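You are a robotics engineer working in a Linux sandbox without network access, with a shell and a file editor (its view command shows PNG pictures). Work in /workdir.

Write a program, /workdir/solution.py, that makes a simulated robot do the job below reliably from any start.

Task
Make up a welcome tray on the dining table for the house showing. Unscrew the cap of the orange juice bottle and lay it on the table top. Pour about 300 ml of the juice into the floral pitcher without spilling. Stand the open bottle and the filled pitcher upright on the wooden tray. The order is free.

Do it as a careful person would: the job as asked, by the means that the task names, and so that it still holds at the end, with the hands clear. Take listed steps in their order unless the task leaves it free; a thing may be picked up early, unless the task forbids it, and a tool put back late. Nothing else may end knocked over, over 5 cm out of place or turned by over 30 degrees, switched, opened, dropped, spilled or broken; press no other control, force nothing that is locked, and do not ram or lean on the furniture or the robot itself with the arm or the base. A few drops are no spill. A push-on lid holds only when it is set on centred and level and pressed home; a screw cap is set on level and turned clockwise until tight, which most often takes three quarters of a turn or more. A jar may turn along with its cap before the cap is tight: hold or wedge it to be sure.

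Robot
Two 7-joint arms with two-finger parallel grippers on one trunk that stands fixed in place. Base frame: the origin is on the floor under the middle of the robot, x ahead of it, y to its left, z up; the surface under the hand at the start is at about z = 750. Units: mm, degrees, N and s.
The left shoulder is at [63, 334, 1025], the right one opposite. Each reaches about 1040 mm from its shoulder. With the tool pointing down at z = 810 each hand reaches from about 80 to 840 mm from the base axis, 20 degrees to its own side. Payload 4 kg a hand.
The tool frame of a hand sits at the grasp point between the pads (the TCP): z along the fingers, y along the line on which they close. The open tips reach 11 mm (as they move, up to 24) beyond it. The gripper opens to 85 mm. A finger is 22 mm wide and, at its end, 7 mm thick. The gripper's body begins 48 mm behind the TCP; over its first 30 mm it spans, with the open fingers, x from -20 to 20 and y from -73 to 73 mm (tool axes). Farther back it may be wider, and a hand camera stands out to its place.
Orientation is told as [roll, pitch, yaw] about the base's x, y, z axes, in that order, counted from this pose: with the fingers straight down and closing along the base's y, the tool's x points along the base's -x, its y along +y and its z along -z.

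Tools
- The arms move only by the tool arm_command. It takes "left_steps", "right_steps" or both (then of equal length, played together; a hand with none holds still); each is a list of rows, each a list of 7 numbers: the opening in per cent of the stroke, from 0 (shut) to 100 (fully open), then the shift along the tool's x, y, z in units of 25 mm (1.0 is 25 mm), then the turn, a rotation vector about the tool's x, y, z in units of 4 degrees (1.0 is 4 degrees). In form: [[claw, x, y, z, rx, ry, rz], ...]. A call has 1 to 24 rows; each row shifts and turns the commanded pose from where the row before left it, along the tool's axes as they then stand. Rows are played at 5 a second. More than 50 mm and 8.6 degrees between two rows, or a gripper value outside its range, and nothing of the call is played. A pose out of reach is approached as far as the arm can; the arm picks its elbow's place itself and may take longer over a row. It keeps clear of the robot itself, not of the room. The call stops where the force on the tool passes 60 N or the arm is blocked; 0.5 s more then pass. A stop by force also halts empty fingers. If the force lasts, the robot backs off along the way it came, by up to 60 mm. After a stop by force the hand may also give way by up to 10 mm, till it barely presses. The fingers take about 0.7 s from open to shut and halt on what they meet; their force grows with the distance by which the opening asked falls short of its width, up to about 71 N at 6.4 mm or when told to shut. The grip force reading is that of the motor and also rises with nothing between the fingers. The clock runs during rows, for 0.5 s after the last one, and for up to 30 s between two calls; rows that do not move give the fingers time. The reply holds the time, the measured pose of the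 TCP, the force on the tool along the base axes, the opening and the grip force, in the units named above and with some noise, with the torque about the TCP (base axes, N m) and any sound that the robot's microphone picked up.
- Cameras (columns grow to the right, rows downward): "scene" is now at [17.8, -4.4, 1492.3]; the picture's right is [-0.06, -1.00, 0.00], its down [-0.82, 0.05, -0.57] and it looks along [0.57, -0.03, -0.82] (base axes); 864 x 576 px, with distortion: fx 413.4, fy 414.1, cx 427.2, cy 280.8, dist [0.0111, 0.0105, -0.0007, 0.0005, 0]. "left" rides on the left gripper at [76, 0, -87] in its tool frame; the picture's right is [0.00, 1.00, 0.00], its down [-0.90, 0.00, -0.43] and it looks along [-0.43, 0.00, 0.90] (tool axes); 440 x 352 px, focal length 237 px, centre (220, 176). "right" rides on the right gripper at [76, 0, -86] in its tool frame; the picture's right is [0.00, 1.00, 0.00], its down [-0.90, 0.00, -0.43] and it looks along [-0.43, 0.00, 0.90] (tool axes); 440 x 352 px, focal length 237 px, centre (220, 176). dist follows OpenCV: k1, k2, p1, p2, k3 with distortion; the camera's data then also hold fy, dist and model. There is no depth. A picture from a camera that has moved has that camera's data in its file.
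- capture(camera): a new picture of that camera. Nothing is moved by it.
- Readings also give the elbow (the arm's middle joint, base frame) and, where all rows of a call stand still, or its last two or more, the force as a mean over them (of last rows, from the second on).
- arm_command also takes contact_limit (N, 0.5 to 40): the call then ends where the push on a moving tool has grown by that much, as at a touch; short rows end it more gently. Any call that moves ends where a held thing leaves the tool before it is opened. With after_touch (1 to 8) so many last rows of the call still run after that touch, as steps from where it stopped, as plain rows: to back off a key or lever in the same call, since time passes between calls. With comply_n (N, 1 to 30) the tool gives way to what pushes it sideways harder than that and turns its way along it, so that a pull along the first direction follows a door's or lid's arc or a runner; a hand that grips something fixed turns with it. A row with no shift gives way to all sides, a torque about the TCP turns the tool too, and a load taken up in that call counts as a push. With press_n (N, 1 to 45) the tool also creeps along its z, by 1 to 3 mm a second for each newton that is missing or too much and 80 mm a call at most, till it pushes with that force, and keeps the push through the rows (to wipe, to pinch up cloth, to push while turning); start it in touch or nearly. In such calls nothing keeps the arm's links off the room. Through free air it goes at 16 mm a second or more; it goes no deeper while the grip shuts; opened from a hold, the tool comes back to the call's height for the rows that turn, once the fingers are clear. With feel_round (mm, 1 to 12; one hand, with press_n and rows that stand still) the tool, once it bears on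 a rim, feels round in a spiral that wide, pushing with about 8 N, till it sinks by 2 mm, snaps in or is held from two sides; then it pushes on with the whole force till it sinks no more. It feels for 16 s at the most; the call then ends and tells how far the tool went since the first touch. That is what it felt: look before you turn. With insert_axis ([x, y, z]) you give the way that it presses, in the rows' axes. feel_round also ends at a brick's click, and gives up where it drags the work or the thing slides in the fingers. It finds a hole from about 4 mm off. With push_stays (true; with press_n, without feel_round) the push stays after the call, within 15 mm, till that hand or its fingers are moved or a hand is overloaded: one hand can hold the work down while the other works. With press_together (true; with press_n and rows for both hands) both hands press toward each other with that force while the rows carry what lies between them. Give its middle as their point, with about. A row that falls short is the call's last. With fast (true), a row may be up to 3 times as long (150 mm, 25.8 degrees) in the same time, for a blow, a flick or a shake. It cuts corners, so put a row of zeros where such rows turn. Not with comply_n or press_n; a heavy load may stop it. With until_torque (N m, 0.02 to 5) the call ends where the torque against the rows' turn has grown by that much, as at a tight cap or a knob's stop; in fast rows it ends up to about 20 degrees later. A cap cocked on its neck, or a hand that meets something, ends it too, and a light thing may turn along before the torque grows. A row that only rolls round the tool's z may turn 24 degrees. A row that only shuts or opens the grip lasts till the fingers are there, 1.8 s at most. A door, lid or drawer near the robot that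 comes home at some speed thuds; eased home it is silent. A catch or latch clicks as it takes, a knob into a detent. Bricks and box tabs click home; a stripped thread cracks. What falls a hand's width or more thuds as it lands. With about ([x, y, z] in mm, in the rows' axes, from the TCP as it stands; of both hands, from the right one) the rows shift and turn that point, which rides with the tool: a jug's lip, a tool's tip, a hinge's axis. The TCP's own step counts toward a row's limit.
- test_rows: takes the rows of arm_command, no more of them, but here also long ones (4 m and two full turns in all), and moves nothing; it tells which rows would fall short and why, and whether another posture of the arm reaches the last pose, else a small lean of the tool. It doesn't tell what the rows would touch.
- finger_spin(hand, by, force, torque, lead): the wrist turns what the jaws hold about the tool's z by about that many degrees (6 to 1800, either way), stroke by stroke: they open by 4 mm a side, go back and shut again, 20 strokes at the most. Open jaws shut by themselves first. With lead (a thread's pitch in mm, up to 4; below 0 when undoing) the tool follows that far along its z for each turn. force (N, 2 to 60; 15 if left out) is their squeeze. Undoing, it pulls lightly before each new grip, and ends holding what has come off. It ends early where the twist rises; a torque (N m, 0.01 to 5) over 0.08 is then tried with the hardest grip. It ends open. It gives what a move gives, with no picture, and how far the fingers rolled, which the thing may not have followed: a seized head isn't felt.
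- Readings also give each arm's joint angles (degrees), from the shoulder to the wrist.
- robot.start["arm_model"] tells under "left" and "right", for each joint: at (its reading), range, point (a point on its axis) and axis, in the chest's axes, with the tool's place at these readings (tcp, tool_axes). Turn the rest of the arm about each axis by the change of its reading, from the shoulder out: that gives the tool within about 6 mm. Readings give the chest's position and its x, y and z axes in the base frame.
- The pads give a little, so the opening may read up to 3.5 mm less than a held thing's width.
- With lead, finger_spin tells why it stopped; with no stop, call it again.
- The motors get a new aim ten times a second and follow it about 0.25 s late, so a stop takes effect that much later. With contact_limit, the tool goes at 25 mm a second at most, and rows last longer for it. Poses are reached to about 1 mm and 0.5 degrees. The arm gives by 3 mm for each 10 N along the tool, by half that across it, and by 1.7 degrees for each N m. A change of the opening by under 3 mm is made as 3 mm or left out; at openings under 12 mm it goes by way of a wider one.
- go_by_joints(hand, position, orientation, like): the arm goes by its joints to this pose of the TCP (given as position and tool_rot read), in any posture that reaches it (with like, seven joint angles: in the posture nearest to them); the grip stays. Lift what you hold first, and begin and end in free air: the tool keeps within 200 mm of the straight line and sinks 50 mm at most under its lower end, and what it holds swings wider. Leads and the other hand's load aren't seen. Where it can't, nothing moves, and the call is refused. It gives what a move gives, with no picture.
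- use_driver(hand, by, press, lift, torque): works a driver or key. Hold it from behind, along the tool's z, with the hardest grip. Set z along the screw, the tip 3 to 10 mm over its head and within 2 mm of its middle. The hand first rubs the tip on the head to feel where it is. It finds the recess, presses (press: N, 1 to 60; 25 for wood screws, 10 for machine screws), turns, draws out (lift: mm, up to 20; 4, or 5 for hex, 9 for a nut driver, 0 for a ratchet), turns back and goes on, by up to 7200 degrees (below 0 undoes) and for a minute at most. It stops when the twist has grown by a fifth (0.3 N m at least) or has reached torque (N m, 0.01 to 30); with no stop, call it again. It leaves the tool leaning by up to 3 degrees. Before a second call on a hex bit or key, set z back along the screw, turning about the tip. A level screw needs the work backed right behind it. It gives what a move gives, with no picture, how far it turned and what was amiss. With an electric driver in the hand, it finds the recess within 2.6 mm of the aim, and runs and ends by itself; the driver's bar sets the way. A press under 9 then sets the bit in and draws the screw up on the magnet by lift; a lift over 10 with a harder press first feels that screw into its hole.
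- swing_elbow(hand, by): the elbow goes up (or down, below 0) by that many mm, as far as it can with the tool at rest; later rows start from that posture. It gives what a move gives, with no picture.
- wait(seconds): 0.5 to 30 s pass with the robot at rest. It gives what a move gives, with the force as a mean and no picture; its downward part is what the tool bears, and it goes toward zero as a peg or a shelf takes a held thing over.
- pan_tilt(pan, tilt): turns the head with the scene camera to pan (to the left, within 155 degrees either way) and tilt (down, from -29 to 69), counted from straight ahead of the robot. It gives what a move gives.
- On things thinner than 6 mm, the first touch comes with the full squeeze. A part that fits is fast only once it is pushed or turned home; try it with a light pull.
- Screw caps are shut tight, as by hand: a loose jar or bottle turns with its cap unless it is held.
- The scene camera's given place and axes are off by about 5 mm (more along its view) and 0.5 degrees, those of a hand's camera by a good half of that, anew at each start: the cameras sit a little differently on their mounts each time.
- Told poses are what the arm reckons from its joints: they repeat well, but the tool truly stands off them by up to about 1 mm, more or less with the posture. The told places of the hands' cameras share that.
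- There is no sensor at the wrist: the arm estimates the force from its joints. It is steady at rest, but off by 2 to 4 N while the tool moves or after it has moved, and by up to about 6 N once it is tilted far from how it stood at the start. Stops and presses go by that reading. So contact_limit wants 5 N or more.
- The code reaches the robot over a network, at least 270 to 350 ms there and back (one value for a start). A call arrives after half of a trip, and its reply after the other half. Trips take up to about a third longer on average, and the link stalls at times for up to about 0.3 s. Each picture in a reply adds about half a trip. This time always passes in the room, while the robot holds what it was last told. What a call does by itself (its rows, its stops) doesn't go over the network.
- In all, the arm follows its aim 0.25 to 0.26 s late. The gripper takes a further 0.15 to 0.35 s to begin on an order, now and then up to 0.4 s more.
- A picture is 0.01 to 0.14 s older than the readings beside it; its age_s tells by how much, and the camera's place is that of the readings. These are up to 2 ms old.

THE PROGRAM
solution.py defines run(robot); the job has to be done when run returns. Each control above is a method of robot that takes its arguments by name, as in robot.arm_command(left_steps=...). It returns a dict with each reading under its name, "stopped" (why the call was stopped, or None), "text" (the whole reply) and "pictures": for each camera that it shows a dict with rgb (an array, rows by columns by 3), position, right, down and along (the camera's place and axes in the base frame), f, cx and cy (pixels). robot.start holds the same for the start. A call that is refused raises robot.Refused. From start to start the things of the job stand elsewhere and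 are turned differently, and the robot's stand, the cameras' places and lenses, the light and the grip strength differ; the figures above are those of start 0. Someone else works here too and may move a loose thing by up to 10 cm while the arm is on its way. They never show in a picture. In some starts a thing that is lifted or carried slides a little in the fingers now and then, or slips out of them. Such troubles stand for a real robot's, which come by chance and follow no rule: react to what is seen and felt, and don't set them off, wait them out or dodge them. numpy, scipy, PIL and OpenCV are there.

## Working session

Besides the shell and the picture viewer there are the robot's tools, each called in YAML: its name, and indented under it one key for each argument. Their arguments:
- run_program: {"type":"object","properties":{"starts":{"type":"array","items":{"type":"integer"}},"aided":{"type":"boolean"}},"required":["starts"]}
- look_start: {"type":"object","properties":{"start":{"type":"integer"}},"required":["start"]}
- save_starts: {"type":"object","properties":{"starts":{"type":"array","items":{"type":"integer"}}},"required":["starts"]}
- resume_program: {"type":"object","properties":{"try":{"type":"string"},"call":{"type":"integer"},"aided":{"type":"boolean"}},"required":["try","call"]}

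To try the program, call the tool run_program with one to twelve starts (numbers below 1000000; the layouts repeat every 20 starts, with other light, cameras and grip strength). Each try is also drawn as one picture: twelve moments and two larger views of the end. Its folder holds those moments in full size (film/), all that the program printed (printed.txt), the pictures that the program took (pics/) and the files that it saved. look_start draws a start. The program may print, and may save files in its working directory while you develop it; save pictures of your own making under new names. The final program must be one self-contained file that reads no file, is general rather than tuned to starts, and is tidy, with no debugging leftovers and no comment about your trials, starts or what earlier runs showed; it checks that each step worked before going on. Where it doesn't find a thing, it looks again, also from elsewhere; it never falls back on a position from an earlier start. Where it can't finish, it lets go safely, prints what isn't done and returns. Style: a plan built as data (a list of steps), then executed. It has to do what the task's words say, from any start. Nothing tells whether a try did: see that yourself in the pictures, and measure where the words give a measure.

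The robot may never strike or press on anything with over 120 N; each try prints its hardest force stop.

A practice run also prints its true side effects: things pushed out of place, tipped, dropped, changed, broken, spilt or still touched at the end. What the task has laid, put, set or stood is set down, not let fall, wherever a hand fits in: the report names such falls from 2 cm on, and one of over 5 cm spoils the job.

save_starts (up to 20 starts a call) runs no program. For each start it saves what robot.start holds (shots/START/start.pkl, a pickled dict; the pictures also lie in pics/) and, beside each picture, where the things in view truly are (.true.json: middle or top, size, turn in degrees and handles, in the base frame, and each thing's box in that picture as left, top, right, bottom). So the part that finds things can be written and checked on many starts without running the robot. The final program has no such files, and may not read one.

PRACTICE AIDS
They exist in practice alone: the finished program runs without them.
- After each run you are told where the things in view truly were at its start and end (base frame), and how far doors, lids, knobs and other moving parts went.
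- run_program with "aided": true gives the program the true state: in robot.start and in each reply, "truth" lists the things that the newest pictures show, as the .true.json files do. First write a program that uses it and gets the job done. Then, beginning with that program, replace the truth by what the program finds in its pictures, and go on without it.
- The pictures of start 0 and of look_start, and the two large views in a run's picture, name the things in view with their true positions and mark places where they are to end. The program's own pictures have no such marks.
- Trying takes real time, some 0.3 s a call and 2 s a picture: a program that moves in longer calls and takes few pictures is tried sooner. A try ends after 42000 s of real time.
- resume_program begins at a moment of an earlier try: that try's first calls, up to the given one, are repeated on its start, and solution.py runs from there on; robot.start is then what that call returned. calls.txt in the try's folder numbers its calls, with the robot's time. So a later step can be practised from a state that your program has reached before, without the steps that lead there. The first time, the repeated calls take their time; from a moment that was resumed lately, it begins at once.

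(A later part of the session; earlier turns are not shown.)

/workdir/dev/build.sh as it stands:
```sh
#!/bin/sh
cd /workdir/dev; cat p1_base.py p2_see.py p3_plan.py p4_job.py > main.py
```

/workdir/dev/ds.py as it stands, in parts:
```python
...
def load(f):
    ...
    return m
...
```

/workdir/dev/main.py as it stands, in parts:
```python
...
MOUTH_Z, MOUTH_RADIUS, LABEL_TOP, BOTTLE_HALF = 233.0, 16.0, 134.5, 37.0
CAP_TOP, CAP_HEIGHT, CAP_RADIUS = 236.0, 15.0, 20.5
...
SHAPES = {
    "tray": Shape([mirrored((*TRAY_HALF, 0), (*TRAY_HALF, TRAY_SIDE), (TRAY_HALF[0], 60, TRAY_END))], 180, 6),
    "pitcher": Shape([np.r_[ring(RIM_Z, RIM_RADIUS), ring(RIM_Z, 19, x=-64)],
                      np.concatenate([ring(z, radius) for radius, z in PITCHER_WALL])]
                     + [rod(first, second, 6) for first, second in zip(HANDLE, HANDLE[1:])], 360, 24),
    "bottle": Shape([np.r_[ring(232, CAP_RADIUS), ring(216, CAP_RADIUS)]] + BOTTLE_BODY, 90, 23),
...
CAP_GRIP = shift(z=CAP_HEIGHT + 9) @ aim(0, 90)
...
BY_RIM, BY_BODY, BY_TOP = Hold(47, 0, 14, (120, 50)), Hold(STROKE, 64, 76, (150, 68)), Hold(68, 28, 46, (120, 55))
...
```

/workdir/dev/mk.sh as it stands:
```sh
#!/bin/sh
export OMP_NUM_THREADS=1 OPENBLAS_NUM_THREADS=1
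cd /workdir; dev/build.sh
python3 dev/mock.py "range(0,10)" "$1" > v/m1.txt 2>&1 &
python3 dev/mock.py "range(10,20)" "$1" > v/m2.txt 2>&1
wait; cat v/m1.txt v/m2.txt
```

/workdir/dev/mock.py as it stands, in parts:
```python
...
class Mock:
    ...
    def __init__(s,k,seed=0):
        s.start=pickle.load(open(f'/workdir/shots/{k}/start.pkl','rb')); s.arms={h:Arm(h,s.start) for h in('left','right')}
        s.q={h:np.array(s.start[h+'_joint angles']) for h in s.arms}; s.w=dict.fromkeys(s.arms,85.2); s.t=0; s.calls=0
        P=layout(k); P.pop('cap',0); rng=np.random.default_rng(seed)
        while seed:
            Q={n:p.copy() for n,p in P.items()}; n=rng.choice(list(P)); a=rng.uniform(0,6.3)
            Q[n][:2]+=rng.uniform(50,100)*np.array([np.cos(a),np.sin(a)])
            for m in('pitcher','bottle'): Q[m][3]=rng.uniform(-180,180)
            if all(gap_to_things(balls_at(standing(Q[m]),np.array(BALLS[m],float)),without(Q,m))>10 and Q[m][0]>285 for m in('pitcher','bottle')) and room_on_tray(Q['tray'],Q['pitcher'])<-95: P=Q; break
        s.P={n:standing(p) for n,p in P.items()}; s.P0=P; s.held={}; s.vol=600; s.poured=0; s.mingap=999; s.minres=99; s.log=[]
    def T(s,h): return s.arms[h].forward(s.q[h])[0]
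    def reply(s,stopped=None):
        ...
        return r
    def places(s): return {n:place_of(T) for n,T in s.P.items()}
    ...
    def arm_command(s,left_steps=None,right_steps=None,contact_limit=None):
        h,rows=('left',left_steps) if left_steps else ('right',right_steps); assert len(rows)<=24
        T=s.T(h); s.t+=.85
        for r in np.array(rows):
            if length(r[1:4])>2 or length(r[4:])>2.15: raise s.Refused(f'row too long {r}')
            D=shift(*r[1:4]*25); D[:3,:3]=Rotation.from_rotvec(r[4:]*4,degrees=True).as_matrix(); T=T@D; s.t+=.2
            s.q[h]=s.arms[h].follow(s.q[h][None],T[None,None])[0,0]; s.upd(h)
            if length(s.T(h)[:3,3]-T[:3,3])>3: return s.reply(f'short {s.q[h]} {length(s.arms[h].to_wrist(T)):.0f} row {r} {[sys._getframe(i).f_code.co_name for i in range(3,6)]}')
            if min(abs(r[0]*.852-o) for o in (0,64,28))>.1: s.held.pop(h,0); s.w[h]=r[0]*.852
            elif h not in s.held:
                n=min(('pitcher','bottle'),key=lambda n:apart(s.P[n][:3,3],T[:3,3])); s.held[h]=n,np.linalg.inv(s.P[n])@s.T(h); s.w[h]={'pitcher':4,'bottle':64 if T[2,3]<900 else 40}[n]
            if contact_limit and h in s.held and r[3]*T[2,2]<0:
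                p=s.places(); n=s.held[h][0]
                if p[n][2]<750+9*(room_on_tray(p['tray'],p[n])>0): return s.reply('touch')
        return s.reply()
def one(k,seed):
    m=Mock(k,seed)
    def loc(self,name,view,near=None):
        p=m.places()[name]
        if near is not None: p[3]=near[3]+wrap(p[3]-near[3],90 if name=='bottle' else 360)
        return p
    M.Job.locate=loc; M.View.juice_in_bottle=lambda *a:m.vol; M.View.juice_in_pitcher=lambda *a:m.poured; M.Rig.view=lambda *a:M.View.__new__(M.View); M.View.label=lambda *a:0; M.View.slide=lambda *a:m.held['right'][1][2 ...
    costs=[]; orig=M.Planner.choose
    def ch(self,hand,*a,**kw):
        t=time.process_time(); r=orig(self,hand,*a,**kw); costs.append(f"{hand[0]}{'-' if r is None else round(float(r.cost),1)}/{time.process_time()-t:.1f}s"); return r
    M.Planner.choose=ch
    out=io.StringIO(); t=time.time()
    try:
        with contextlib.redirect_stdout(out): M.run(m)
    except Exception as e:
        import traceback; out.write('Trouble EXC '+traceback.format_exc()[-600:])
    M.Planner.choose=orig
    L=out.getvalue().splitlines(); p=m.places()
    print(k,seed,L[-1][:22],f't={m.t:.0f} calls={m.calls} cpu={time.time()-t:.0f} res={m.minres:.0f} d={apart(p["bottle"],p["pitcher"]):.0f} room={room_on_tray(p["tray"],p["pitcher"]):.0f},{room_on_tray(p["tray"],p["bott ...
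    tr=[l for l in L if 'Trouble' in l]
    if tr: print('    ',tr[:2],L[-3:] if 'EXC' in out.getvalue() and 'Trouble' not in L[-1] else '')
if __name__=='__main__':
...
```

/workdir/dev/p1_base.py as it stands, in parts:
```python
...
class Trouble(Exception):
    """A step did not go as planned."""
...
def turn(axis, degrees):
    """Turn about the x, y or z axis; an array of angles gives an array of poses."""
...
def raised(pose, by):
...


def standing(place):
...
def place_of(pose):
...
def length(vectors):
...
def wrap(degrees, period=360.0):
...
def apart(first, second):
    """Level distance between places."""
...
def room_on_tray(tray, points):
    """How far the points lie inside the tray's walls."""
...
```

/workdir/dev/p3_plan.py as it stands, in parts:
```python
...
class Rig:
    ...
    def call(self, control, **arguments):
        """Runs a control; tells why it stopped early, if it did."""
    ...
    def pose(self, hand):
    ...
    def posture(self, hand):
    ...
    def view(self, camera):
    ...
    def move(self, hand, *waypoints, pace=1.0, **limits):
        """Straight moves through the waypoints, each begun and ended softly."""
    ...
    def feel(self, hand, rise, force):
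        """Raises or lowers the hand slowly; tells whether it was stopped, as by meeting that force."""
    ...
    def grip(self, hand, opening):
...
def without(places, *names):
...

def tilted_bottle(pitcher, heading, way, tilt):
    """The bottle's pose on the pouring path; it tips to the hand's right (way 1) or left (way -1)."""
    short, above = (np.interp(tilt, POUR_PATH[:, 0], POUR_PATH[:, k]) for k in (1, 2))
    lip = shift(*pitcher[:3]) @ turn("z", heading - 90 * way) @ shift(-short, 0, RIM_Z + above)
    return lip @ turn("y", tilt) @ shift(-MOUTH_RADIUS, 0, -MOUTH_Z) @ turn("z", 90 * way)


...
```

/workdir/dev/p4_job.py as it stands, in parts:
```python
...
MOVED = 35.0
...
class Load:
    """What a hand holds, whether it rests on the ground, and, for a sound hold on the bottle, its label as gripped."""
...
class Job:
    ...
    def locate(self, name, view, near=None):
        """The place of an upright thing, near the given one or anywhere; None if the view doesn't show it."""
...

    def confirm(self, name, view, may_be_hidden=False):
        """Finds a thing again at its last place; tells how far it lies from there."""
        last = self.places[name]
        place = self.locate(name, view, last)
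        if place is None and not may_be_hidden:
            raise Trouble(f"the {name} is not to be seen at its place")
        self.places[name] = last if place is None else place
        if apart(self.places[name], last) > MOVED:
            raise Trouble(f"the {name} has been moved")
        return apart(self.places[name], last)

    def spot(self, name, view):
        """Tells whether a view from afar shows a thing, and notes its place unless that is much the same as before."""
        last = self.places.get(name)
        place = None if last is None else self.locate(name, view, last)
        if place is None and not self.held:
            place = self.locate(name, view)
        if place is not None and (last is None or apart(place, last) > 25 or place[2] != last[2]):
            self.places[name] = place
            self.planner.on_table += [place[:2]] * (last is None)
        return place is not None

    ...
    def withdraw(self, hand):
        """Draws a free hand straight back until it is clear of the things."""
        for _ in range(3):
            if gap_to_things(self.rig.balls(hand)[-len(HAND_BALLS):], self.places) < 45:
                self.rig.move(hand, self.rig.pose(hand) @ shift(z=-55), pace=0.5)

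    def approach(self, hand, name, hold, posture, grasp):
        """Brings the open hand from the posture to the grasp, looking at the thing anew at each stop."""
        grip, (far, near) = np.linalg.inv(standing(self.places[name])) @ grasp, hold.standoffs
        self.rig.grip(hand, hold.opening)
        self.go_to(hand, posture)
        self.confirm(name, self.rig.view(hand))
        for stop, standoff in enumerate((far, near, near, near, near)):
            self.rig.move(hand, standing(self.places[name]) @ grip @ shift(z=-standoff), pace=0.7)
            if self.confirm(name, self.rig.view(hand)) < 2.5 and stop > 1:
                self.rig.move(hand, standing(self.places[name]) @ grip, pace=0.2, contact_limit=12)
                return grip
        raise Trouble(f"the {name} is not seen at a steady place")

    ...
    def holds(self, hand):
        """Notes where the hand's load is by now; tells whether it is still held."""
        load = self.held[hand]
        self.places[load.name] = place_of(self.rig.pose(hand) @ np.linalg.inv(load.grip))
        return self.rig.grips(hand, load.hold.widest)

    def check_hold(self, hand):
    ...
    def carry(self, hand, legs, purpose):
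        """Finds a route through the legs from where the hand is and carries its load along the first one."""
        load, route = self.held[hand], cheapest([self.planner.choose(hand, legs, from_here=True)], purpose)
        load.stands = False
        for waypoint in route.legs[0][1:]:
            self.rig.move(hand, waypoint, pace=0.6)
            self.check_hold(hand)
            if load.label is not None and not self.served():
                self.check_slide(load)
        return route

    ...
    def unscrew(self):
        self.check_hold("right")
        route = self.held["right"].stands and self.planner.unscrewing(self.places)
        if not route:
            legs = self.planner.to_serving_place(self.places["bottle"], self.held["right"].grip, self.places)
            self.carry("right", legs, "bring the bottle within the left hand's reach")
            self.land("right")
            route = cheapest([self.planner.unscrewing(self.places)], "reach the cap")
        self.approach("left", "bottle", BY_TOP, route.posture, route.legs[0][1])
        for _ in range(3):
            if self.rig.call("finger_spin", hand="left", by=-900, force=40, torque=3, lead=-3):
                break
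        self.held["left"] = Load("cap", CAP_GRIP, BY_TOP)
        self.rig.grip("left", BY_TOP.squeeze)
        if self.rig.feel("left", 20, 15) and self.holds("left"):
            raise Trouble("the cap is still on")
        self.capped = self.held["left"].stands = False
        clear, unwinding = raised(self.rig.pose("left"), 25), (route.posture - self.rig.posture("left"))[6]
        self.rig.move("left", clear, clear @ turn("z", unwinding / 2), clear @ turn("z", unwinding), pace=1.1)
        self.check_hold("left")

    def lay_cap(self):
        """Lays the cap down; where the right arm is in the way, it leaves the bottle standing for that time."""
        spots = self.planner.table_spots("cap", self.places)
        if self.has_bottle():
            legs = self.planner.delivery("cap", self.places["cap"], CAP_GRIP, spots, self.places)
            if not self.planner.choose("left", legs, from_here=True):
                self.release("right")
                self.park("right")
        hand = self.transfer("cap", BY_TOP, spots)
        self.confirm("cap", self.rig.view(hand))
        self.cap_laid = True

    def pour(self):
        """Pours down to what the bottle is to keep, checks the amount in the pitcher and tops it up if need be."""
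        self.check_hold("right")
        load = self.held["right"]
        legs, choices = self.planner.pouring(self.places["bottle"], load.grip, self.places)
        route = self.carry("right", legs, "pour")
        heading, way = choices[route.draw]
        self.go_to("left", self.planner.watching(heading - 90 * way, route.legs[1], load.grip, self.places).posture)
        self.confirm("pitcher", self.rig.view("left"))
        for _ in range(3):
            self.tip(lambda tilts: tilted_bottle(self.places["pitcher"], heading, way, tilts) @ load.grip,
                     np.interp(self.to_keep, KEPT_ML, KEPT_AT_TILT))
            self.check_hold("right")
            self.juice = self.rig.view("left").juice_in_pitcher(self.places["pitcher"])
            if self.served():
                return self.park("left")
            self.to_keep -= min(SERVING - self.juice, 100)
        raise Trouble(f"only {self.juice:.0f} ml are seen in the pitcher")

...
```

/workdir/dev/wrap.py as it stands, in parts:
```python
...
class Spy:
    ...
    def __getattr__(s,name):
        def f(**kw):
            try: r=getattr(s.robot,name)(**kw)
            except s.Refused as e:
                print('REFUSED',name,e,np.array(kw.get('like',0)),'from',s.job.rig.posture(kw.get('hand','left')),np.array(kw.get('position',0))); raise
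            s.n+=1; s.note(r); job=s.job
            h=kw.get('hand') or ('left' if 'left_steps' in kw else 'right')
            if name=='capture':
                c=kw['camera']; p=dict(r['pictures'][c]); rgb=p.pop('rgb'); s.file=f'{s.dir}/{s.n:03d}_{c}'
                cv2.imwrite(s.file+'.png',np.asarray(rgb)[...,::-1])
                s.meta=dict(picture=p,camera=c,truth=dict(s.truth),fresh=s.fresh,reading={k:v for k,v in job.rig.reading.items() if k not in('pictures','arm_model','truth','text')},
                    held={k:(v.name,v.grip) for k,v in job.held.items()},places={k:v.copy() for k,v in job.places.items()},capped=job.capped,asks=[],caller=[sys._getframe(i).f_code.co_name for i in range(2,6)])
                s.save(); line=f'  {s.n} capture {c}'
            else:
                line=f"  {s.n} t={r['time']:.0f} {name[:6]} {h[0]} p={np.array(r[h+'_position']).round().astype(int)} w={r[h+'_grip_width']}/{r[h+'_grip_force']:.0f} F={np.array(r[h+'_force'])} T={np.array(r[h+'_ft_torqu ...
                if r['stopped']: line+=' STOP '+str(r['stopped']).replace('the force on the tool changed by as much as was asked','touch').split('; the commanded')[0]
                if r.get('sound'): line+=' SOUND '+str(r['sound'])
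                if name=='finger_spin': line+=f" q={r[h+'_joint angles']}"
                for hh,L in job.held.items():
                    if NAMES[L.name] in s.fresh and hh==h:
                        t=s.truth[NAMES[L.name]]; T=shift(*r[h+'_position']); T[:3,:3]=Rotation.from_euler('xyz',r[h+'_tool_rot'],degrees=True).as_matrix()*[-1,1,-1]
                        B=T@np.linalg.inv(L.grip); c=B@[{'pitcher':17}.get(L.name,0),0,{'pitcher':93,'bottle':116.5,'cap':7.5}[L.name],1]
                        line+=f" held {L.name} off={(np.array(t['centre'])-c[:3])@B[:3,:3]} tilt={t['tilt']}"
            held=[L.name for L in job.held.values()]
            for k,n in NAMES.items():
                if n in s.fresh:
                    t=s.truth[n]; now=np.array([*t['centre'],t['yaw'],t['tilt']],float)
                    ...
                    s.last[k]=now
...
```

```bash
cd /workdir/dev; python3 - <<'EOF'
def sub(f, a, b):
    s=open(f).read(); assert s.count(a)==1,(f,a,s.count(a)); open(f,'w').write(s.replace(a,b))
sub('p4_job.py','''        for _ in range(3):
            if self.rig.call("finger_spin", hand="left", by=-900, force=40, torque=3, lead=-3):
                break
        self.held["left"] = Load("cap", CAP_GRIP, BY_TOP)
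        self.rig.grip("left", BY_TOP.squeeze)
        if self.rig.feel("left", 20, 15) and self.holds("left"):
            raise Trouble("the cap is still on")
        self.capped = self.held["left"].stands = False
        clear, unwinding = raised(self.rig.pose("left"), 25), (route.posture - self.rig.posture("left"))[6]
        self.rig.move("left", clear, clear @ turn("z", unwinding / 2), clear @ turn("z", unwinding), pace=1.1)
        self.check_hold("left")
''','''        self.held["left"] = Load("cap", CAP_GRIP, BY_TOP)
        self.rig.grip("left", CAP_RADIUS + MOUTH_RADIUS)
        if not self.holds("left"):
            self.capped = False
            raise Trouble("the jaws meet no cap on the bottle")
        for _ in range(3):
            if self.rig.call("finger_spin", hand="left", by=-900, force=40, torque=3, lead=-3):
                break
        self.rig.grip("left", BY_TOP.squeeze)
        if self.rig.feel("left", 45, 15) or not self.holds("left"):
            raise Trouble("the cap did not come along")
        self.capped = self.held["left"].stands = False
        clear, unwinding = self.rig.pose("left"), (route.posture - self.rig.posture("left"))[6]
        self.rig.move("left", clear @ turn("z", unwinding / 2), clear @ turn("z", unwinding), pace=1.1)
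''')
sub('mock.py','for o in (0,64,28))','for o in (0,64,28,36.5))')
sub('mock.py',"""n=min(('pitcher','bottle'),key=lambda n:apart(s.P[n][:3,3],T[:3,3])); s.held[h]=n,np.linalg.inv(s.P[n])@s.T(h); s.w[h]={'pitcher':4,'bottle':64 if T[2,3]<900 else 40}[n]
""","""n=min(without(s.P,'tray'),key=lambda n:apart(s.P[n][:3,3],T[:3,3]))
                if len(rows)==1 and r[0]*.852<s.w[h]-3: s.held[h]=n,np.linalg.inv(s.P[n])@s.T(h); s.w[h]={'pitcher':2.5,'cap':30,'bottle':64 if T[2,3]<900 else 30}[n]
            if h in s.held and s.wild:
                n,g=s.held[h]; p=s.places(); z=750+9*(room_on_tray(p['tray'],p[n])>0)
                if 8<p[n][2]-z<45 and s.rng.random()<.02:
                    p[n][2]=z; s.P[n]=standing(p[n]); del s.held[h]; s.ev.append('out '+n); return s.reply('left the tool')
                if p[n][2]-z>40 and n=='bottle' and g[2,3]<125 and s.P[n][2,2]>.99 and s.rng.random()<.02:
                    d=s.rng.uniform(3,20); s.held[h]=n,raised(g,d); s.ev.append(f'slide {d:.0f}')
""")
sub('mock.py',"s.minres=99; s.log=[]","s.minres=99; s.log=[]; s.rng=np.random.default_rng(seed*20+k); s.wild=seed>=100; s.ev=[]")
sub('mock.py',"""    if tr: print('    ',tr[:2],""","""    if tr: print('    ',m.ev,[t[9:50] for t in tr if 'left the tool' not in t and 'not in the' not in t and 'has slid' not in t],""")
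sub('wrap.py',"held={k:(v.name,v.grip)","held={k:(v.name,v.grip.copy())")
EOF
cd ..; time dev/mk.sh "[0,1,100,101]" > v/m.txt; grep -c Done v/m.txt; grep -v Done v/m.txt | cut -c1-330
```

```text
80
     ['out pitcher', 'out cap', 'slide 3', 'out bottle'] [] 
     ['slide 19', 'out cap'] [] 
     ['slide 12', 'slide 16', 'out bottle'] [] 
     ['out pitcher', 'out bottle', 'out cap', 'out bottle'] [] 
     ['slide 5', 'out bottle'] [] 
     ['out pitcher', 'out cap'] [] 
     ['out pitcher', 'out cap', 'slide 13', 'out cap'] [] 
     ['out pitcher', 'out cap', 'slide 17', 'slide 18', 'out bottle', 'slide 18', 'slide 5', 'out bottle', 'slide 11', 'out bottle'] [] 
     ['slide 6', 'out bottle'] [] 
     ['out cap', 'slide 18', 'slide 15', 'slide 16', 'out cap'] [] 
     ['out cap', 'slide 15', 'slide 8'] [] 
     ['out pitcher', 'out bottle'] [] 
     ['slide 11', 'out bottle', 'slide 13'] [] 
     ['out pitcher', 'out pitcher', 'out cap', 'slide 6'] [] 
     ['out pitcher', 'out cap', 'slide 5', 'slide 5', 'out bottle'] [] 
     ['out pitcher', 'out cap', 'out cap', 'out cap'] ['there is no free way to set the cap down'] 
     ['out cap', 'slide 4', 'out cap'] [] 
     ['out cap', 'slide 9', 'slide 19', 'out bottle', 'slide 13', 'out bottle'] ['there is no free way to set the bottle do'] 
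     ['slide 18', 'slide 9'] [] 
     ['slide 14', 'out bottle'] [] 
     ['out pitcher', 'slide 7'] [] 
     ['slide 20', 'out cap'] [] 
     ['out pitcher', 'out bottle', 'slide 19', 'slide 14', 'slide 17', 'out bottle'] [] 
     ['slide 7', 'out bottle'] [] 
     ['slide 6', 'slide 19', 'out bottle', 'slide 20'] [] 
     ['slide 20', 'slide 14', 'out bottle'] [] 
     ['slide 19', 'slide 6', 'slide 15'] [] 
     ['out pitcher', 'out cap', 'slide 20', 'slide 20', 'slide 16', 'out cap'] [] 
     ['out pitcher', 'out cap', 'slide 18', 'slide 4', 'out bottle', 'out cap'] [] 
     ['out bottle'] [] 
     ['out pitcher', 'slide 8'] [] 
     ['out pitcher', 'slide 10', 'out bottle'] [] 
real	2m44.011s
user	5m7.305s
sys	0m7.080s
```

run_program:
  starts: [208,209,216,210,211,213,214,215,217,218,219,307]
  aided: true

```text
start 208: the program ran to its end; ended at 356 s after 164 calls; force stops 0; side effects: none; picture: runs/013_start208/film.png
truly, at the start (base frame, mm): orange juice bottle middle [461.0, -289.0, 866.0], turned 108.0 degrees; dining table top top [670.0, -90.0, 750.0], turned 90.0 degrees; floral pitcher middle [558.0, -13.0, 843.0], turned -177.0 degrees; wooden tray middle [656.0, 243.0, 781.0], turned -178.0 degrees; lid middle [461.0, -289.0, 979.0], turned 108.0 degrees
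truly, at the end (base frame, mm): orange juice bottle middle [536.0, 268.0, 875.0], turned 68.0 degrees; dining table top top [670.0, -90.0, 750.0], turned 90.0 degrees; floral pitcher middle [728.0, 220.0, 852.0], turned -167.0 degrees; wooden tray middle [656.0, 243.0, 781.0], turned -178.0 degrees
Trouble: the left hand did not get through: stopped in row 5 (left hand): the held thing l | level 155.0 1.56 next 92.5 0.86 ml 742 | Done, with about 300 ml in the pitcher. real 534

start 209: the program ran to its end; ended at 347 s after 146 calls; force stops 0; side effects: none; picture: runs/013_start209/film.png
truly, at the start (base frame, mm): orange juice bottle middle [394.0, -25.0, 866.0], turned -68.0 degrees; dining table top top [670.0, -40.0, 750.0], turned 90.0 degrees; floral pitcher middle [564.0, -341.0, 843.0], turned -18.0 degrees; wooden tray middle [650.0, 200.0, 781.0], turned 0.0 degrees; lid middle [394.0, -25.0, 979.0], turned -68.0 degrees
truly, at the end (base frame, mm): orange juice bottle middle [552.0, 201.0, 875.0], turned -113.0 degrees; dining table top top [670.0, -40.0, 750.0], turned 90.0 degrees; floral pitcher middle [762.0, 178.0, 852.0], turned 27.0 degrees; wooden tray middle [650.0, 200.0, 781.0], turned 0.0 degrees
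Trouble: the right hand did not get through: stopped in row 10 (right hand): the held thin | level 148.0 1.23 next 110.5 0.15 ml 710 | Done, with about 300 ml in the pitcher. real 547

start 216: the program ran to its end; ended at 312 s after 129 calls; force stops 0; side effects: none; picture: runs/013_start216/film.png
truly, at the start (base frame, mm): orange juice bottle middle [373.0, -188.0, 866.0], turned -107.0 degrees; dining table top top [620.0, -90.0, 750.0], turned 90.0 degrees; floral pitcher middle [565.0, -290.0, 843.0], turned 88.0 degrees; wooden tray middle [600.0, 150.0, 781.0], turned 0.0 degrees; lid middle [373.0, -188.0, 979.0], turned -107.0 degrees
truly, at the end (base frame, mm): orange juice bottle middle [490.0, 108.0, 875.0], turned -73.0 degrees; dining table top top [620.0, -90.0, 750.0], turned 90.0 degrees; floral pitcher middle [691.0, 136.0, 852.0], turned 94.0 degrees; wooden tray middle [600.0, 150.0, 781.0], turned 0.0 degrees
level 146.0 0.96 next 167.5 0.19 ml 701 | Done, with about 300 ml in the pitcher. real 466

start 210: the program ran to its end; ended at 250 s after 105 calls; force stops 0; side effects: none; picture: runs/013_start210/film.png
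truly, at the start (base frame, mm): orange juice bottle middle [395.0, -128.0, 866.0], turned 178.0 degrees; dining table top top [620.0, -40.0, 750.0], turned 90.0 degrees; floral pitcher middle [432.0, -335.0, 843.0], turned -174.0 degrees; wooden tray middle [421.0, 261.0, 781.0], turned -69.0 degrees; lid middle [395.0, -128.0, 979.0], turned 177.0 degrees
truly, at the end (base frame, mm): orange juice bottle middle [517.0, 154.0, 875.0], turned -162.0 degrees; dining table top top [620.0, -40.0, 750.0], turned 90.0 degrees; floral pitcher middle [422.0, 348.0, 852.0], turned -117.0 degrees; wooden tray middle [421.0, 261.0, 781.0], turned -69.0 degrees
level 142.0 0.98 next 128.5 0.18 ml 682 | Done, with about 300 ml in the pitcher. real 410

start 211: the program ran to its end; ended at 376 s after 164 calls; force stops 0; side effects: none; picture: runs/013_start211/film.png
truly, at the start (base frame, mm): orange juice bottle middle [388.0, -67.0, 866.0], turned -25.0 degrees; dining table top top [670.0, 10.0, 750.0], turned 90.0 degrees; floral pitcher middle [605.0, -245.0, 843.0], turned -77.0 degrees; wooden tray middle [650.0, 250.0, 781.0], turned 0.0 degrees; lid middle [388.0, -67.0, 979.0], turned -25.0 degrees
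truly, at the end (base frame, mm): orange juice bottle middle [549.0, 275.0, 875.0], turned 4.0 degrees; dining table top top [670.0, 10.0, 750.0], turned 90.0 degrees; floral pitcher middle [741.0, 227.0, 852.0], turned -102.0 degrees; wooden tray middle [650.0, 250.0, 781.0], turned 0.0 degrees
Trouble: the left hand did not get through: stopped in row 10 (left hand): the held thing  | level 133.5 1.56 next 121.0 0.83 ml 641 | Done, with about 300 ml in the pitcher. real 584

start 213: the program ran to its end; ended at 291 s after 121 calls; force stops 0; side effects: none; picture: runs/013_start213/film.png
truly, at the start (base frame, mm): orange juice bottle middle [319.0, -151.0, 866.0], turned -3.0 degrees; dining table top top [670.0, 10.0, 750.0], turned 90.0 degrees; floral pitcher middle [666.0, -100.0, 843.0], turned 0.0 degrees; wooden tray middle [630.0, 374.0, 781.0], turned -178.0 degrees; lid middle [319.0, -151.0, 979.0], turned -3.0 degrees
truly, at the end (base frame, mm): orange juice bottle middle [700.0, 319.0, 875.0], turned -33.0 degrees; dining table top top [670.0, 10.0, 750.0], turned 90.0 degrees; floral pitcher middle [559.0, 438.0, 852.0], turned 30.0 degrees; wooden tray middle [630.0, 374.0, 781.0], turned -178.0 degrees
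level 119.0 0.99 next 114.5 0.59 ml 571 | Done, with about 300 ml in the pitcher. real 437

start 214: the program ran to its end; ended at 298 s after 131 calls; force stops 0; side effects: none; picture: runs/013_start214/film.png
truly, at the start (base frame, mm): orange juice bottle middle [374.0, -218.0, 866.0], turned -146.0 degrees; dining table top top [670.0, -40.0, 750.0], turned 90.0 degrees; floral pitcher middle [559.0, -314.0, 843.0], turned -53.0 degrees; wooden tray middle [650.0, 200.0, 781.0], turned 0.0 degrees; lid middle [374.0, -218.0, 979.0], turned -147.0 degrees
truly, at the end (base frame, mm): orange juice bottle middle [740.0, 131.0, 875.0], turned 176.0 degrees; dining table top top [670.0, -40.0, 750.0], turned 90.0 degrees; floral pitcher middle [573.0, 227.0, 852.0], turned -47.0 degrees; wooden tray middle [650.0, 200.0, 781.0], turned 0.0 degrees
level 133.0 1.55 next 105.0 0.97 ml 638 | Done, with about 300 ml in the pitcher. real 515

start 215: the program ran to its end; ended at 294 s after 126 calls; force stops 0; side effects: none; picture: runs/013_start215/film.png
truly, at the start (base frame, mm): orange juice bottle middle [437.0, -21.0, 866.0], turned 168.0 degrees; dining table top top [670.0, -40.0, 750.0], turned 90.0 degrees; floral pitcher middle [608.0, -144.0, 843.0], turned 92.0 degrees; wooden tray middle [650.0, 200.0, 781.0], turned 0.0 degrees; lid middle [437.0, -21.0, 979.0], turned 168.0 degrees
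truly, at the end (base frame, mm): orange juice bottle middle [541.0, 231.0, 875.0], turned 168.0 degrees; dining table top top [670.0, -40.0, 750.0], turned 90.0 degrees; floral pitcher middle [735.0, 195.0, 852.0], turned 90.0 degrees; wooden tray middle [650.0, 200.0, 781.0], turned 0.0 degrees
level 129.0 1.01 next 135.5 0.23 ml 619 | Done, with about 300 ml in the pitcher. real 436

start 217: the program ran to its end; ended at 290 s after 133 calls; force stops 0; side effects: none; picture: runs/013_start217/film.png
truly, at the start (base frame, mm): orange juice bottle middle [313.0, 24.0, 866.0], turned -13.0 degrees; dining table top top [670.0, -40.0, 750.0], turned 90.0 degrees; floral pitcher middle [423.0, -153.0, 843.0], turned 42.0 degrees; wooden tray middle [590.0, 365.0, 781.0], turned -13.0 degrees; lid middle [313.0, 24.0, 979.0], turned -13.0 degrees
truly, at the end (base frame, mm): orange juice bottle middle [475.0, 373.0, 875.0], turned -4.0 degrees; dining table top top [670.0, -40.0, 750.0], turned 90.0 degrees; floral pitcher middle [684.0, 340.0, 852.0], turned 46.0 degrees; wooden tray middle [590.0, 365.0, 781.0], turned -13.0 degrees
level 132.0 0.80 next 87.5 0.53 ml 634 | Done, with about 300 ml in the pitcher. real 483

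start 218: the program ran to its end; ended at 288 s after 113 calls; force stops 0; side effects: none; picture: runs/013_start218/film.png
truly, at the start (base frame, mm): orange juice bottle middle [492.0, -149.0, 866.0], turned -44.0 degrees; dining table top top [670.0, -40.0, 750.0], turned 90.0 degrees; floral pitcher middle [666.0, -150.0, 843.0], turned 0.0 degrees; wooden tray middle [650.0, 200.0, 781.0], turned 0.0 degrees; lid middle [492.0, -149.0, 979.0], turned -44.0 degrees
truly, at the end (base frame, mm): orange juice bottle middle [545.0, 172.0, 875.0], turned 71.0 degrees; dining table top top [670.0, -40.0, 750.0], turned 90.0 degrees; floral pitcher middle [759.0, 200.0, 852.0], turned 28.0 degrees; wooden tray middle [650.0, 200.0, 781.0], turned 0.0 degrees
level 118.5 1.67 next 101.0 1.25 ml 569 | Done, with about 300 ml in the pitcher. real 458

start 219: the program ran to its end; ended at 373 s after 171 calls; force stops 0; side effects: none; picture: runs/013_start219/film.png
truly, at the start (base frame, mm): orange juice bottle middle [357.0, -5.0, 866.0], turned 148.0 degrees; dining table top top [670.0, 10.0, 750.0], turned 90.0 degrees; floral pitcher middle [584.0, -234.0, 843.0], turned -45.0 degrees; wooden tray middle [593.0, 376.0, 781.0], turned -173.0 degrees; lid middle [357.0, -5.0, 979.0], turned 148.0 degrees
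truly, at the end (base frame, mm): orange juice bottle middle [480.0, 373.0, 875.0], turned -174.0 degrees; dining table top top [670.0, 10.0, 750.0], turned 90.0 degrees; floral pitcher middle [691.0, 342.0, 852.0], turned -43.0 degrees; wooden tray middle [593.0, 376.0, 781.0], turned -173.0 degrees
level 132.5 0.90 next 111.0 0.22 ml 636 | Trouble: the right hand did not get through: stopped in row 9 (right hand): the held thing | Done, with about 300 ml in the pitcher. real 1715

start 307: the program ran to its end; ended at 374 s after 161 calls; force stops 0; side effects: none; picture: runs/013_start307/film.png
truly, at the start (base frame, mm): orange juice bottle middle [497.0, -367.0, 866.0], turned -168.0 degrees; dining table top top [670.0, -90.0, 750.0], turned 90.0 degrees; floral pitcher middle [510.0, -138.0, 843.0], turned -167.0 degrees; wooden tray middle [650.0, 150.0, 781.0], turned 0.0 degrees; lid middle [497.0, -367.0, 979.0], turned -168.0 degrees
truly, at the end (base frame, mm): orange juice bottle middle [518.0, 198.0, 875.0], turned 96.0 degrees; dining table top top [670.0, -90.0, 750.0], turned 90.0 degrees; floral pitcher middle [721.0, 152.0, 852.0], turned -166.0 degrees; wooden tray middle [650.0, 150.0, 781.0], turned 0.0 degrees
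Trouble: the pitcher has been moved | level 153.0 1.59 next 85.0 0.41 ml 733 | Done, with about 300 ml in the pitcher. real 603
```

```bash
cd /workdir; grep -n -B12 -A22 "Trouble" data/013_start219/log.txt | cut -c1-240; echo; for s in 208 211 209; do grep -B2 -A2 Trouble data/013_start$s/log.txt | cut -c1-260; done
```

```text
158-     see bottle near 0.54 0.81 err [-0.1 -0.8  0.  -1.1]
159-  113 t=261 arm_co r p=[492 -50 864] w=85.2/0 F=[ 0.2  0.4 -3.5] T=[ 2.6 -0.4  0.6]
160-  114 capture right
161-     see bottle near 0.55 0.81 err [ 0.2 -1.5  0.  -1.1]
162-  115 t=266 arm_co r p=[486  16 850] w=85.2/0 F=[ 1.8 -0.8 -3.7] T=[ 3.8 -1.2  2.6]
163-  116 t=267 arm_co r p=[486  15 851] w=67.6/22 F=[ 1.3 -2.2 -1.2] T=[4.6 0.5 1.4] held bottle off=[ 2.2 -0.  -0.2] tilt=0
164-  117 capture right
165-Next: pour 300 ml into the pitcher
166-  118 t=270 arm_co r p=[485  16 941] w=67.6/22 F=[ 1.3  0.6 -9.2] T=[1.6 0.9 0.5] held bottle off=[ 3.  -0.7 -0.4] tilt=1
167-  119 capture right
168-     slide 0.0 0.89
169-  120 t=273 arm_co r p=[485 166 942] w=64.4/0 F=[ 0.2  0.6 -2. ] T=[ 0.7  1.4 -0.4] STOP stopped in row 9 (right hand): the held thing left the tool held bottle off=[-17.5  10.2 -89. ] tilt=14
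170:Trouble: the right hand did not get through: stopped in row 9 (right hand): the held thing left the tool; the commanded pose is now the measured one
171-  121 t=274 arm_co r p=[485 165 943] w=85.2/0 F=[-0.6 -0.7 -2. ] T=[ 1.   0.8 -1.1]
172-  122 t=276 arm_co r p=[498 113 954] w=85.2/0 F=[-2.   1.3 -4.4] T=[ 3.6  1.  -1.9] MOVED bottle [473. 132. 868. 169.   5.] -> [474. 119. 868. 171.   3.]
173-  123 t=278 arm_co r p=[510  61 966] w=85.2/0 F=[ 0.9  0.3 -2.7] T=[-0.3  0.5 -0.4] MOVED bottle [474. 119. 868. 171.   3.] -> [467. 121. 867. 172.   1.]
174-Next: find the tray, the pitcher and the bottle
175-  124 t=281 go_by_ r p=[ 481 -102  865] w=85.2/0 F=[-0.5  0.1 -2.2] T=[-1.2  1.9 -0.5] MOVED bottle [467. 121. 867. 172.   1.] -> [ 471.  117.  867. -175.    1.]
176-  125 t=284 go_by_ r p=[ 470 -326 1030] w=85.2/0 F=[-0.9 -0.7  2.8] T=[-0.2  0.1  0.4] MOVED bottle [ 471.  117.  867. -175.    1.] -> [ 473.  119.  867. -176.    1.]
177-  126 t=287 go_by_ r p=[ 290 -500 1180] w=85.2/0 F=[ 0.  -1.8  0.6] T=[ 0.8  0.5 -0.5]
178-  127 t=288 pan_ti r p=[ 290 -500 1180] w=85.2/0 F=[ 0.  -1.7  0.6] T=[ 0.9  0.5 -0.6] MOVED bottle [ 471.  118.  867. -177.    1.] -> [ 474.  116.  867. -177.    1.]
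179-  128 capture scene
180-     see tray near 0.70 1.00 err [-7.6  0.9  0.   0.2]
181-     see pitcher near 0.68 1.00 err [-10.5  -0.9   0.    1.7]
182-     see bottle near 0.70 1.00 err [-3.   2.7  0.   0.5]
183-Next: take hold of the open bottle
184-  129 t=291 arm_co r p=[ 290 -500 1180] w=85.2/0 F=[ 0.  -1.7  0.5] T=[ 0.8  0.5 -0.7]
185-  130 t=294 go_by_ r p=[ 438 -336 1032] w=85.2/0 F=[ 0.2 -2.4 -0.1] T=[2.5 0.3 0.1] MOVED bottle [ 474.  116.  867. -178.    1.] -> [ 471.  117.  867. -178.    1.]
186-  131 t=297 go_by_ r p=[ 454 -146  916] w=85.2/0 F=[ 0.9 -0.9 -0.6] T=[-0.8  0.1  0.7] MOVED bottle [ 471.  117.  867. -178.    1.] -> [472. 114. 867. 174.   0.]
187-  132 t=300 go_by_ r p=[ 478  -33 1042] w=85.2/0 F=[ 1.9 -1.  -5.3] T=[4.2 0.  2.4] MOVED bottle [472. 114. 867. 174.   0.] -> [473. 114. 867. 173.   1.]
188-  133 capture right MOVED bottle [473. 114. 867. 173.   1.] -> [471. 116. 867. 173.   1.]
189-     see bottle near 0.64 1.00 err [ 0.1 -0.8  0.   1.2]
190-  134 t=304 arm_co r p=[456 -34 880] w=85.2/0 F=[ 1.6 -0.7 -2.8] T=[ 1.9 -1.   2.3] MOVED bottle [471. 116. 867. 173.   1.] -> [472. 113. 867. 173.   1.]
191-  135 capture right
192-     see bottle near 0.61 1.00 err [ 0.6 -1.9  0.  -6.3]

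  17 t=41 arm_co l p=[536  34 933] w=6.5/61 F=[ 1.  -0.8  3.3] T=[-2.5  0.7 -3.4] held pitcher off=[-0.  -0.8 -0.5] tilt=0
  18 t=43 arm_co l p=[ 538   34 1017] w=0.0/50 F=[ 1.4 -1.8  2.5] T=[ 1.5  0.2 -1.7] STOP stopped in row 5 (left hand): the held thing left the tool held pitcher off=[  6.7  -6.8 -83. ] tilt=2
Trouble: the left hand did not get through: stopped in row 5 (left hand): the held thing left the tool; the commanded pose is now the measured one
  19 t=45 arm_co l p=[ 538   34 1017] w=46.8/0 F=[ 1.  -1.6  3.1] T=[ 3.  -0.6 -1.5]
Next: find the tray, the pitcher and the bottle
  21 t=48 arm_co l p=[ 542 -240 1024] w=5.9/55 F=[-1.3  1.  -7.4] T=[-2.8  0.3 -1.1] held pitcher off=[ 4.8 -3.6 -0.4] tilt=2
  22 t=51 arm_co l p=[ 598  -62 1026] w=0.0/39 F=[-1.8 -0.7  0.3] T=[-0.1 -2.8 -0.4] STOP stopped in row 10 (left hand): the held thing left the tool held pitcher off=[ 65.6 -57.4 -91. ] tilt=6
Trouble: the left hand did not get through: stopped in row 10 (left hand): the held thing left the tool; the commanded pose is now the measured one
  23 t=53 arm_co l p=[ 599  -62 1026] w=47.2/0 F=[-1.3 -0.2 -0.2] T=[-1.  -2.2  0.1]
Next: find the tray, the pitcher and the bottle
  20 t=52 arm_co r p=[ 519 -387 1024] w=6.3/71 F=[ 0.9  1.4 -6.2] T=[-5.2  3.2 -0.5] held pitcher off=[-0.4 -1.5 -1.4] tilt=2
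  21 t=55 arm_co r p=[ 564 -212 1026] w=0.0/57 F=[1.9 3.3 0.2] T=[-3.5  2.6  0.1] STOP stopped in row 10 (right hand): the held thing left the tool held pitcher off=[ -0.2 -87.5 -93.4] tilt=0
Trouble: the right hand did not get through: stopped in row 10 (right hand): the held thing left the tool; the commanded pose is now the measured one
  22 t=57 arm_co r p=[ 564 -212 1026] w=47.2/0 F=[ 1.4  3.2 -0.3] T=[-3.4  1.6  0.4]
Next: find the tray, the pitcher and the bottle
```

```bash
cd /workdir; for d in data/013*; do echo $d $(grep -B2 "     slide" $d/log.txt | grep -v capture | sed -E 's/.*held bottle off=\[ *([-0-9.]+) +([-0-9.]+) +([-0-9.]+) *\].*/\3/; s/ +slide /:/' | tr '\n' ' ' | tr -d '-'); done; cd dev; python3 st.py "013*" | tail -30
```

```text
data/013_start208 1. :1.0 0.90 1.8 :0.0 0.78 0.6 :0.0 0.83
data/013_start209 1.4 :1.0 0.82 1.9 :1.0 0.82 0.2 :0.0 0.86
data/013_start210 0.6 :1.0 0.82 1.4 :1.0 0.69 1.2 :0.0 0.84
data/013_start211 0.5 :0.0 0.95 0.8 :0.0 0.91 0.6 :0.0 0.89
data/013_start213 0.9 :1.0 0.88 0.4 :0.0 0.66 1.4 :1.0 0.58
data/013_start214 0.9 :0.0 0.89 1. :0.0 0.87 0.4 :0.0 0.77
data/013_start215 1.1 :0.0 0.85 3.5 :3.0 0.64 0.4 :4.0 0.60
data/013_start216 0.1 :0.0 0.90 0.3 :0.0 0.93 0.4 :1.0 0.85 1.4 :0.0 0.87 1.1 :0.0 0.96 0.7 :1.0 0.93 2.4 :0.0 0.95
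data/013_start217 1.6 :1.0 0.83 0.3 :0.0 0.87 1.1 :1.0 0.90
data/013_start218 0.7 :0.0 0.93 0.2 :0.0 0.90 0.6 :1.0 0.78 0.6 :1.0 0.79 0.1 :1.0 0.74 0.2 :0.0 0.74 0.6 :1.0 0.50
data/013_start219 0.4 :0.0 0.89 0.3 :0.0 0.65 0. :1.0 0.66 5.9 :9.0 0.42
data/013_start307 0.7 :0.0 0.91 0. :0.0 0.54 0.1 :0.0 0.81
('hand', 'pour', 'pitcher', 'near') 12 score min/med 0.7 0.78 start216:111 err med/max 1.1 1.8 start209:125 yaw 1.3
('hand', 'put', 'cap', 'near') 12 score min/med 0.74 0.86 start216:85 err med/max 1.2 2.6 start215:79 yaw 167.0
('hand', 'stand', 'pitcher', 'near') 64 score min/med 0.51 0.62 start307:15 err med/max 1.6 3.2 start216:8 yaw 2.9
('hand', 'take', 'bottle', 'near') 109 score min/med 0.43 0.58 start215:42 err med/max 1.6 7.6 start215:90 yaw 8.1
('hand', 'unscrew', 'bottle', 'near') 48 score min/med 0.54 0.64 start307:88 err med/max 1.3 3.1 start219:71 yaw 7.8
('scene', 'find', 'bottle', 'glob') 12 score min/med 0.73 0.8 start214:7 err med/max 3.4 8.1 start216:5 yaw 5.5
('scene', 'find', 'bottle', 'near') 43 score min/med 0.46 0.73 start217:133 err med/max 5.0 10.2 start219:171 yaw 7.1
('scene', 'find', 'pitcher', 'glob') 12 score min/med 0.68 0.72 start216:5 err med/max 4.7 11.0 start216:5 yaw 1.2
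('scene', 'find', 'pitcher', 'near') 47 score min/med 0.58 0.69 start307:116 err med/max 6.6 10.8 start219:171 yaw 5.2
('scene', 'find', 'tray', 'glob') 12 score min/med 0.78 0.82 start211:6 err med/max 6.6 9.1 start213:6 yaw 0.4
('scene', 'find', 'tray', 'near') 47 score min/med 0.51 0.71 start218:84 err med/max 7.4 9.2 start213:79 yaw 0.6
('scene', 'put', 'tray', 'near') 10 score min/med 0.4 0.48 start209:93 err med/max 7.8 29.0 start217:92 yaw 7.2
('scene', 'stand', 'tray', 'near') 23 score min/med 0.55 0.66 start211:156 err med/max 5.7 9.9 start213:111 yaw 0.5
('scene', 'take', 'tray', 'near') 6 score min/med 0.5 0.68 start219:45 err med/max 6.8 8.1 start208:62 yaw 0.5
('scene', 'unscrew', 'tray', 'near') 2 score min/med 0.49 0.58 start218:53 err med/max 7.2 7.6 start216:51 yaw 0.2
```

```bash
cd /workdir/dev; python3 - <<'EOF'
def sub(f, a, b):
    s=open(f).read(); assert s.count(a)==1,(f,a,s.count(a)); open(f,'w').write(s.replace(a,b))
sub('p4_job.py','''    def confirm(self, name, view, may_be_hidden=False):
        """Finds a thing again at its last place; tells how far it lies from there."""
        last = self.places[name]
        place = self.locate(name, view, last)
        if place is None and not may_be_hidden:
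            raise Trouble(f"the {name} is not to be seen at its place")
        self.places[name] = last if place is None else place
        if apart(self.places[name], last) > MOVED:
            raise Trouble(f"the {name} has been moved")
        return apart(self.places[name], last)
''','''    def confirm(self, name, hand):
        """Finds a thing again at its last place with a hand's camera; tells how far it lies from there."""
        last = self.places[name]
        place = self.locate(name, self.rig.view(hand), last)
        if place is None:
            raise Trouble(f"the {name} is not to be seen at its place")
        self.places[name] = place
        if apart(place, last) > MOVED:
            raise Trouble(f"the {name} has been moved")
        return apart(place, last)
''')
sub('p4_job.py','''        if place is not None and (last is None or apart(place, last) > 25 or place[2] != last[2]):
''','''        if place is not None and (last is None or (np.abs(place - last) > [22, 22, 1, SHAPES[name].step / 2]).any()):
''')
s=open('p4_job.py').read()
s=s.replace('self.confirm(name, self.rig.view(hand))','self.confirm(name, hand)').replace('self.confirm("cap", self.rig.view(hand))','self.confirm("cap", hand)').replace('self.confirm("pitcher", self.rig.view("left"))','self.confirm("pitcher", "left")')
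open('p4_job.py','w').write(s)
sub('p4_job.py','''        load = self.held[hand]
        self.confirm("tray", self.rig.view("scene"), may_be_hidden=True)
''','''        load, tray = self.held[hand], self.places["tray"]
        if self.spot("tray", self.rig.view("scene")) and apart(self.places["tray"], tray) > MOVED:
            raise Trouble("the tray has been moved")
''')
sub('p4_job.py','''        for waypoint in route.legs[0][1:]:
            self.rig.move(hand, waypoint, pace=0.6)
''','''        for waypoint in corners(route.legs[0], load.grip):
            self.rig.move(hand, waypoint, pace=0.7)
''')
sub('p3_plan.py','''def tilted_bottle(''','''def corners(waypoints, grip):
    """The waypoints of a carry, without the first one and those at which the load just goes straight on."""
    bends = np.diff(wrap(np.diff(place_of(waypoints @ np.linalg.inv(grip)), axis=0), np.array([1e4, 1e4, 1e4, 360])), axis=0)
    return waypoints[np.r_[False, length(bends) > 1, True]]


def tilted_bottle(''')
EOF
python3 - <<'EOF'
import pickle,glob
m=pickle.load(open(sorted(glob.glob('/workdir/data/010_start4/*right.pk'))[-1],'rb'))
for k,v in m['truth'].items(): print(v)
EOF
cat ds.py; sed -n 1,40p t19.py; ls -t t*.py lv*.py | head -12
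```

```text
{'name': 'orange juice bottle', 'centre': [543.0, 388.0, 973.0], 'size': [74.0, 74.0, 233.0], 'yaw': -21.0, 'tilt': 1, 'foot_top_z': [856.0, 1090.0]}
{'name': 'dining table top', 'top': [670.0, 10.0, 750.0], 'size': [1084.0, 784.0], 'yaw': 90.0}
{'name': 'floral pitcher', 'centre': [684.0, 321.0, 852.0], 'size': [200.0, 146.0, 186.0], 'yaw': -143.0, 'tilt': 0, 'foot_top_z': [759.0, 945.0]}
{'name': 'wooden tray', 'centre': [617.0, 382.0, 781.0], 'size': [460.0, 310.0, 62.0], 'yaw': -13.0, 'tilt': 0, 'foot_top_z': [750.0, 812.0], 'handles': [[398.0, 432.0, 806.0], [836.0, 332.0, 806.0]]}
{'name': 'lid', 'centre': [670.0, 45.0, 757.0], 'size': [41.0, 41.0, 15.0], 'yaw': 114.0, 'tilt': 0, 'foot_top_z': [750.0, 765.0]}
import sys,glob,pickle; sys.path.insert(0,'/workdir/dev')
import main as M
from main import *
from mock import truth_places
np.set_printoptions(precision=1,suppress=True,linewidth=190)
class FakeRobot:
    def __init__(s,start): s.start=start
import copy,functools
@functools.cache
def rig_of(d):
    start=pickle.load(open(d+'/start.pk','rb'))
    if 'pictures' not in start: start=pickle.load(open(f"/workdir/shots/{d.split('start')[-1]}/start.pkl",'rb'))
    rig=Rig(FakeRobot(start)); rig.robot=None; rig.reading=without(start,'pictures'); return rig
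def load(f):
    f=f[:-3] if f.endswith('.pk') else f
    m=pickle.load(open(f+'.pk','rb')); m['picture']['rgb']=cv2.imread(f+'.png')[...,::-1].copy()
    rig=copy.copy(rig_of(f.rsplit('/',1)[0])); rig.reading={**rig.reading,**m['reading']}
    for h in rig.arms: rig.opening[h]=rig.reading[h+'_grip_width']
    m['rig']=rig; m['view']=View(m['picture'],np.concatenate([rig.balls(h) for h in rig.arms]),rig.mounts[m['camera']]); m['true']=truth_places(m['truth']); m['file']=f
    return m
def files(pat,cam,caller=None):
    return [f for f in sorted(glob.glob(f'/workdir/data/{pat}/*_{cam}.pk')) if caller is None or caller in pickle.load(open(f,'rb'))['caller']]

def kind(m):
    if m['camera']=='scene': return 'scene'
    if not m['asks']: return 'dose'
    if 'pour' in m['caller']: return 'watch'
    return 'rim' if m['asks'][0][0]=='pitcher' else 'side' if abs(m['picture']['along'][2])<.72 else 'top'
def overlay(m,name,place,zoom=3,size=420,parts=None):
    v=m['view']; pose=place if np.ndim(place)==2 else standing(place); pts,e=v.outline(parts or PARTS[name],pose,200); pts=apply(pose,pts); px=v.project(pts); sh=v.shows(pts)
    c=(px.min(0)+px.max(0))/2; zoom=(size-30)/np.ptp(px,axis=0).max()
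    A=np.array([[zoom,0,size/2-zoom*c[0]],[0,zoom,size/2-zoom*c[1]]])
    im=cv2.warpAffine(m['picture']['rgb'][...,::-1],A,(size,size),flags=cv2.INTER_CUBIC).copy()
    for p,s in zip(px@A[:,:2].T+A[:,2],sh): cv2.circle(im,tuple(int(round(x)) for x in p),1,(0,255,0) if s else (0,0,255),-1)
    cv2.putText(im,m['file'].split('start')[-1],(2,12),0,0.45,(0,255,255),1)
    return im
def sheet(ims,cols,out='/workdir/v/a.png'):
    while len(ims)%cols: ims.append(ims[0]*0)
    cv2.imwrite(out,np.vstack([np.hstack(ims[k:k+cols]) for k in range(0,len(ims),cols)]))

def shot(k,cam):
    import json
    s=pickle.load(open(f'/workdir/shots/{k}/start.pkl','rb')); rig=Rig(FakeRobot(s))
    m=dict(picture=s['pictures'][cam],rig=rig,camera=cam,file=f'start{k}_{cam}',capped=True,held={},places={})
    m['view']=View(m['picture'],np.concatenate([rig.balls(h) for h in rig.arms]),rig.mounts[cam])
    m['truth']={x['name']:x for x in json.load(open(f'/workdir/shots/{k}/pics/000_{cam}.true.json'))['things']}; m['true']=truth_places(m['truth']); m['fresh']=set(m['truth'])
    return m
from ds import *
S=SHAPES['cap']; R={}; rng=np.random.default_rng(0)
for d in sorted(glob.glob('/workdir/data/01[12]*'))[int(sys.argv[1])::2]:
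    fs=files(d.split('/')[-1],'scene')
    m=load(fs[0]); R.setdefault('absent glob',[]).append(m['view'].find(S).score)
    m=load(fs[-1])
    if m['capped']: continue
    v=m['view']; c=m['true']['cap']; x=v.find(S); R.setdefault('glob hit' if apart(x.pose[:3,3],c)<35 else 'glob miss',[]).append(x.score)
    x=v.find(S,c+[*rng.uniform(-70,70,2),0,0]); R.setdefault('near hit' if apart(x.pose[:3,3],c)<35 else 'near miss',[]).append(x.score)
    for f in files(d.split('/')[-1],'left','lay_cap'):
        m=load(f); v=m['view']; c=m['true']['cap']
        x=v.find(S,c+[*rng.uniform(-20,20,2),0,0]); R.setdefault('hand hit' if apart(x.pose[:3,3],c)<8 else 'hand miss',[]).append(x.score)
        for a in (0,2,4): x=v.find(S,c+[190*np.cos(a),190*np.sin(a),0,0]); R.setdefault('hand absent',[]).append(x.score)
for k,a in R.items(): a=np.sort(a).round(2).tolist(); print(k,len(a),a[:4],a[-4:])
t19.py
t18.py
t17.py
t16.py
t15.py
lv5.py
lv4.py
lv3.py
lv2.py
t14.py
t13.py
t11.py
```

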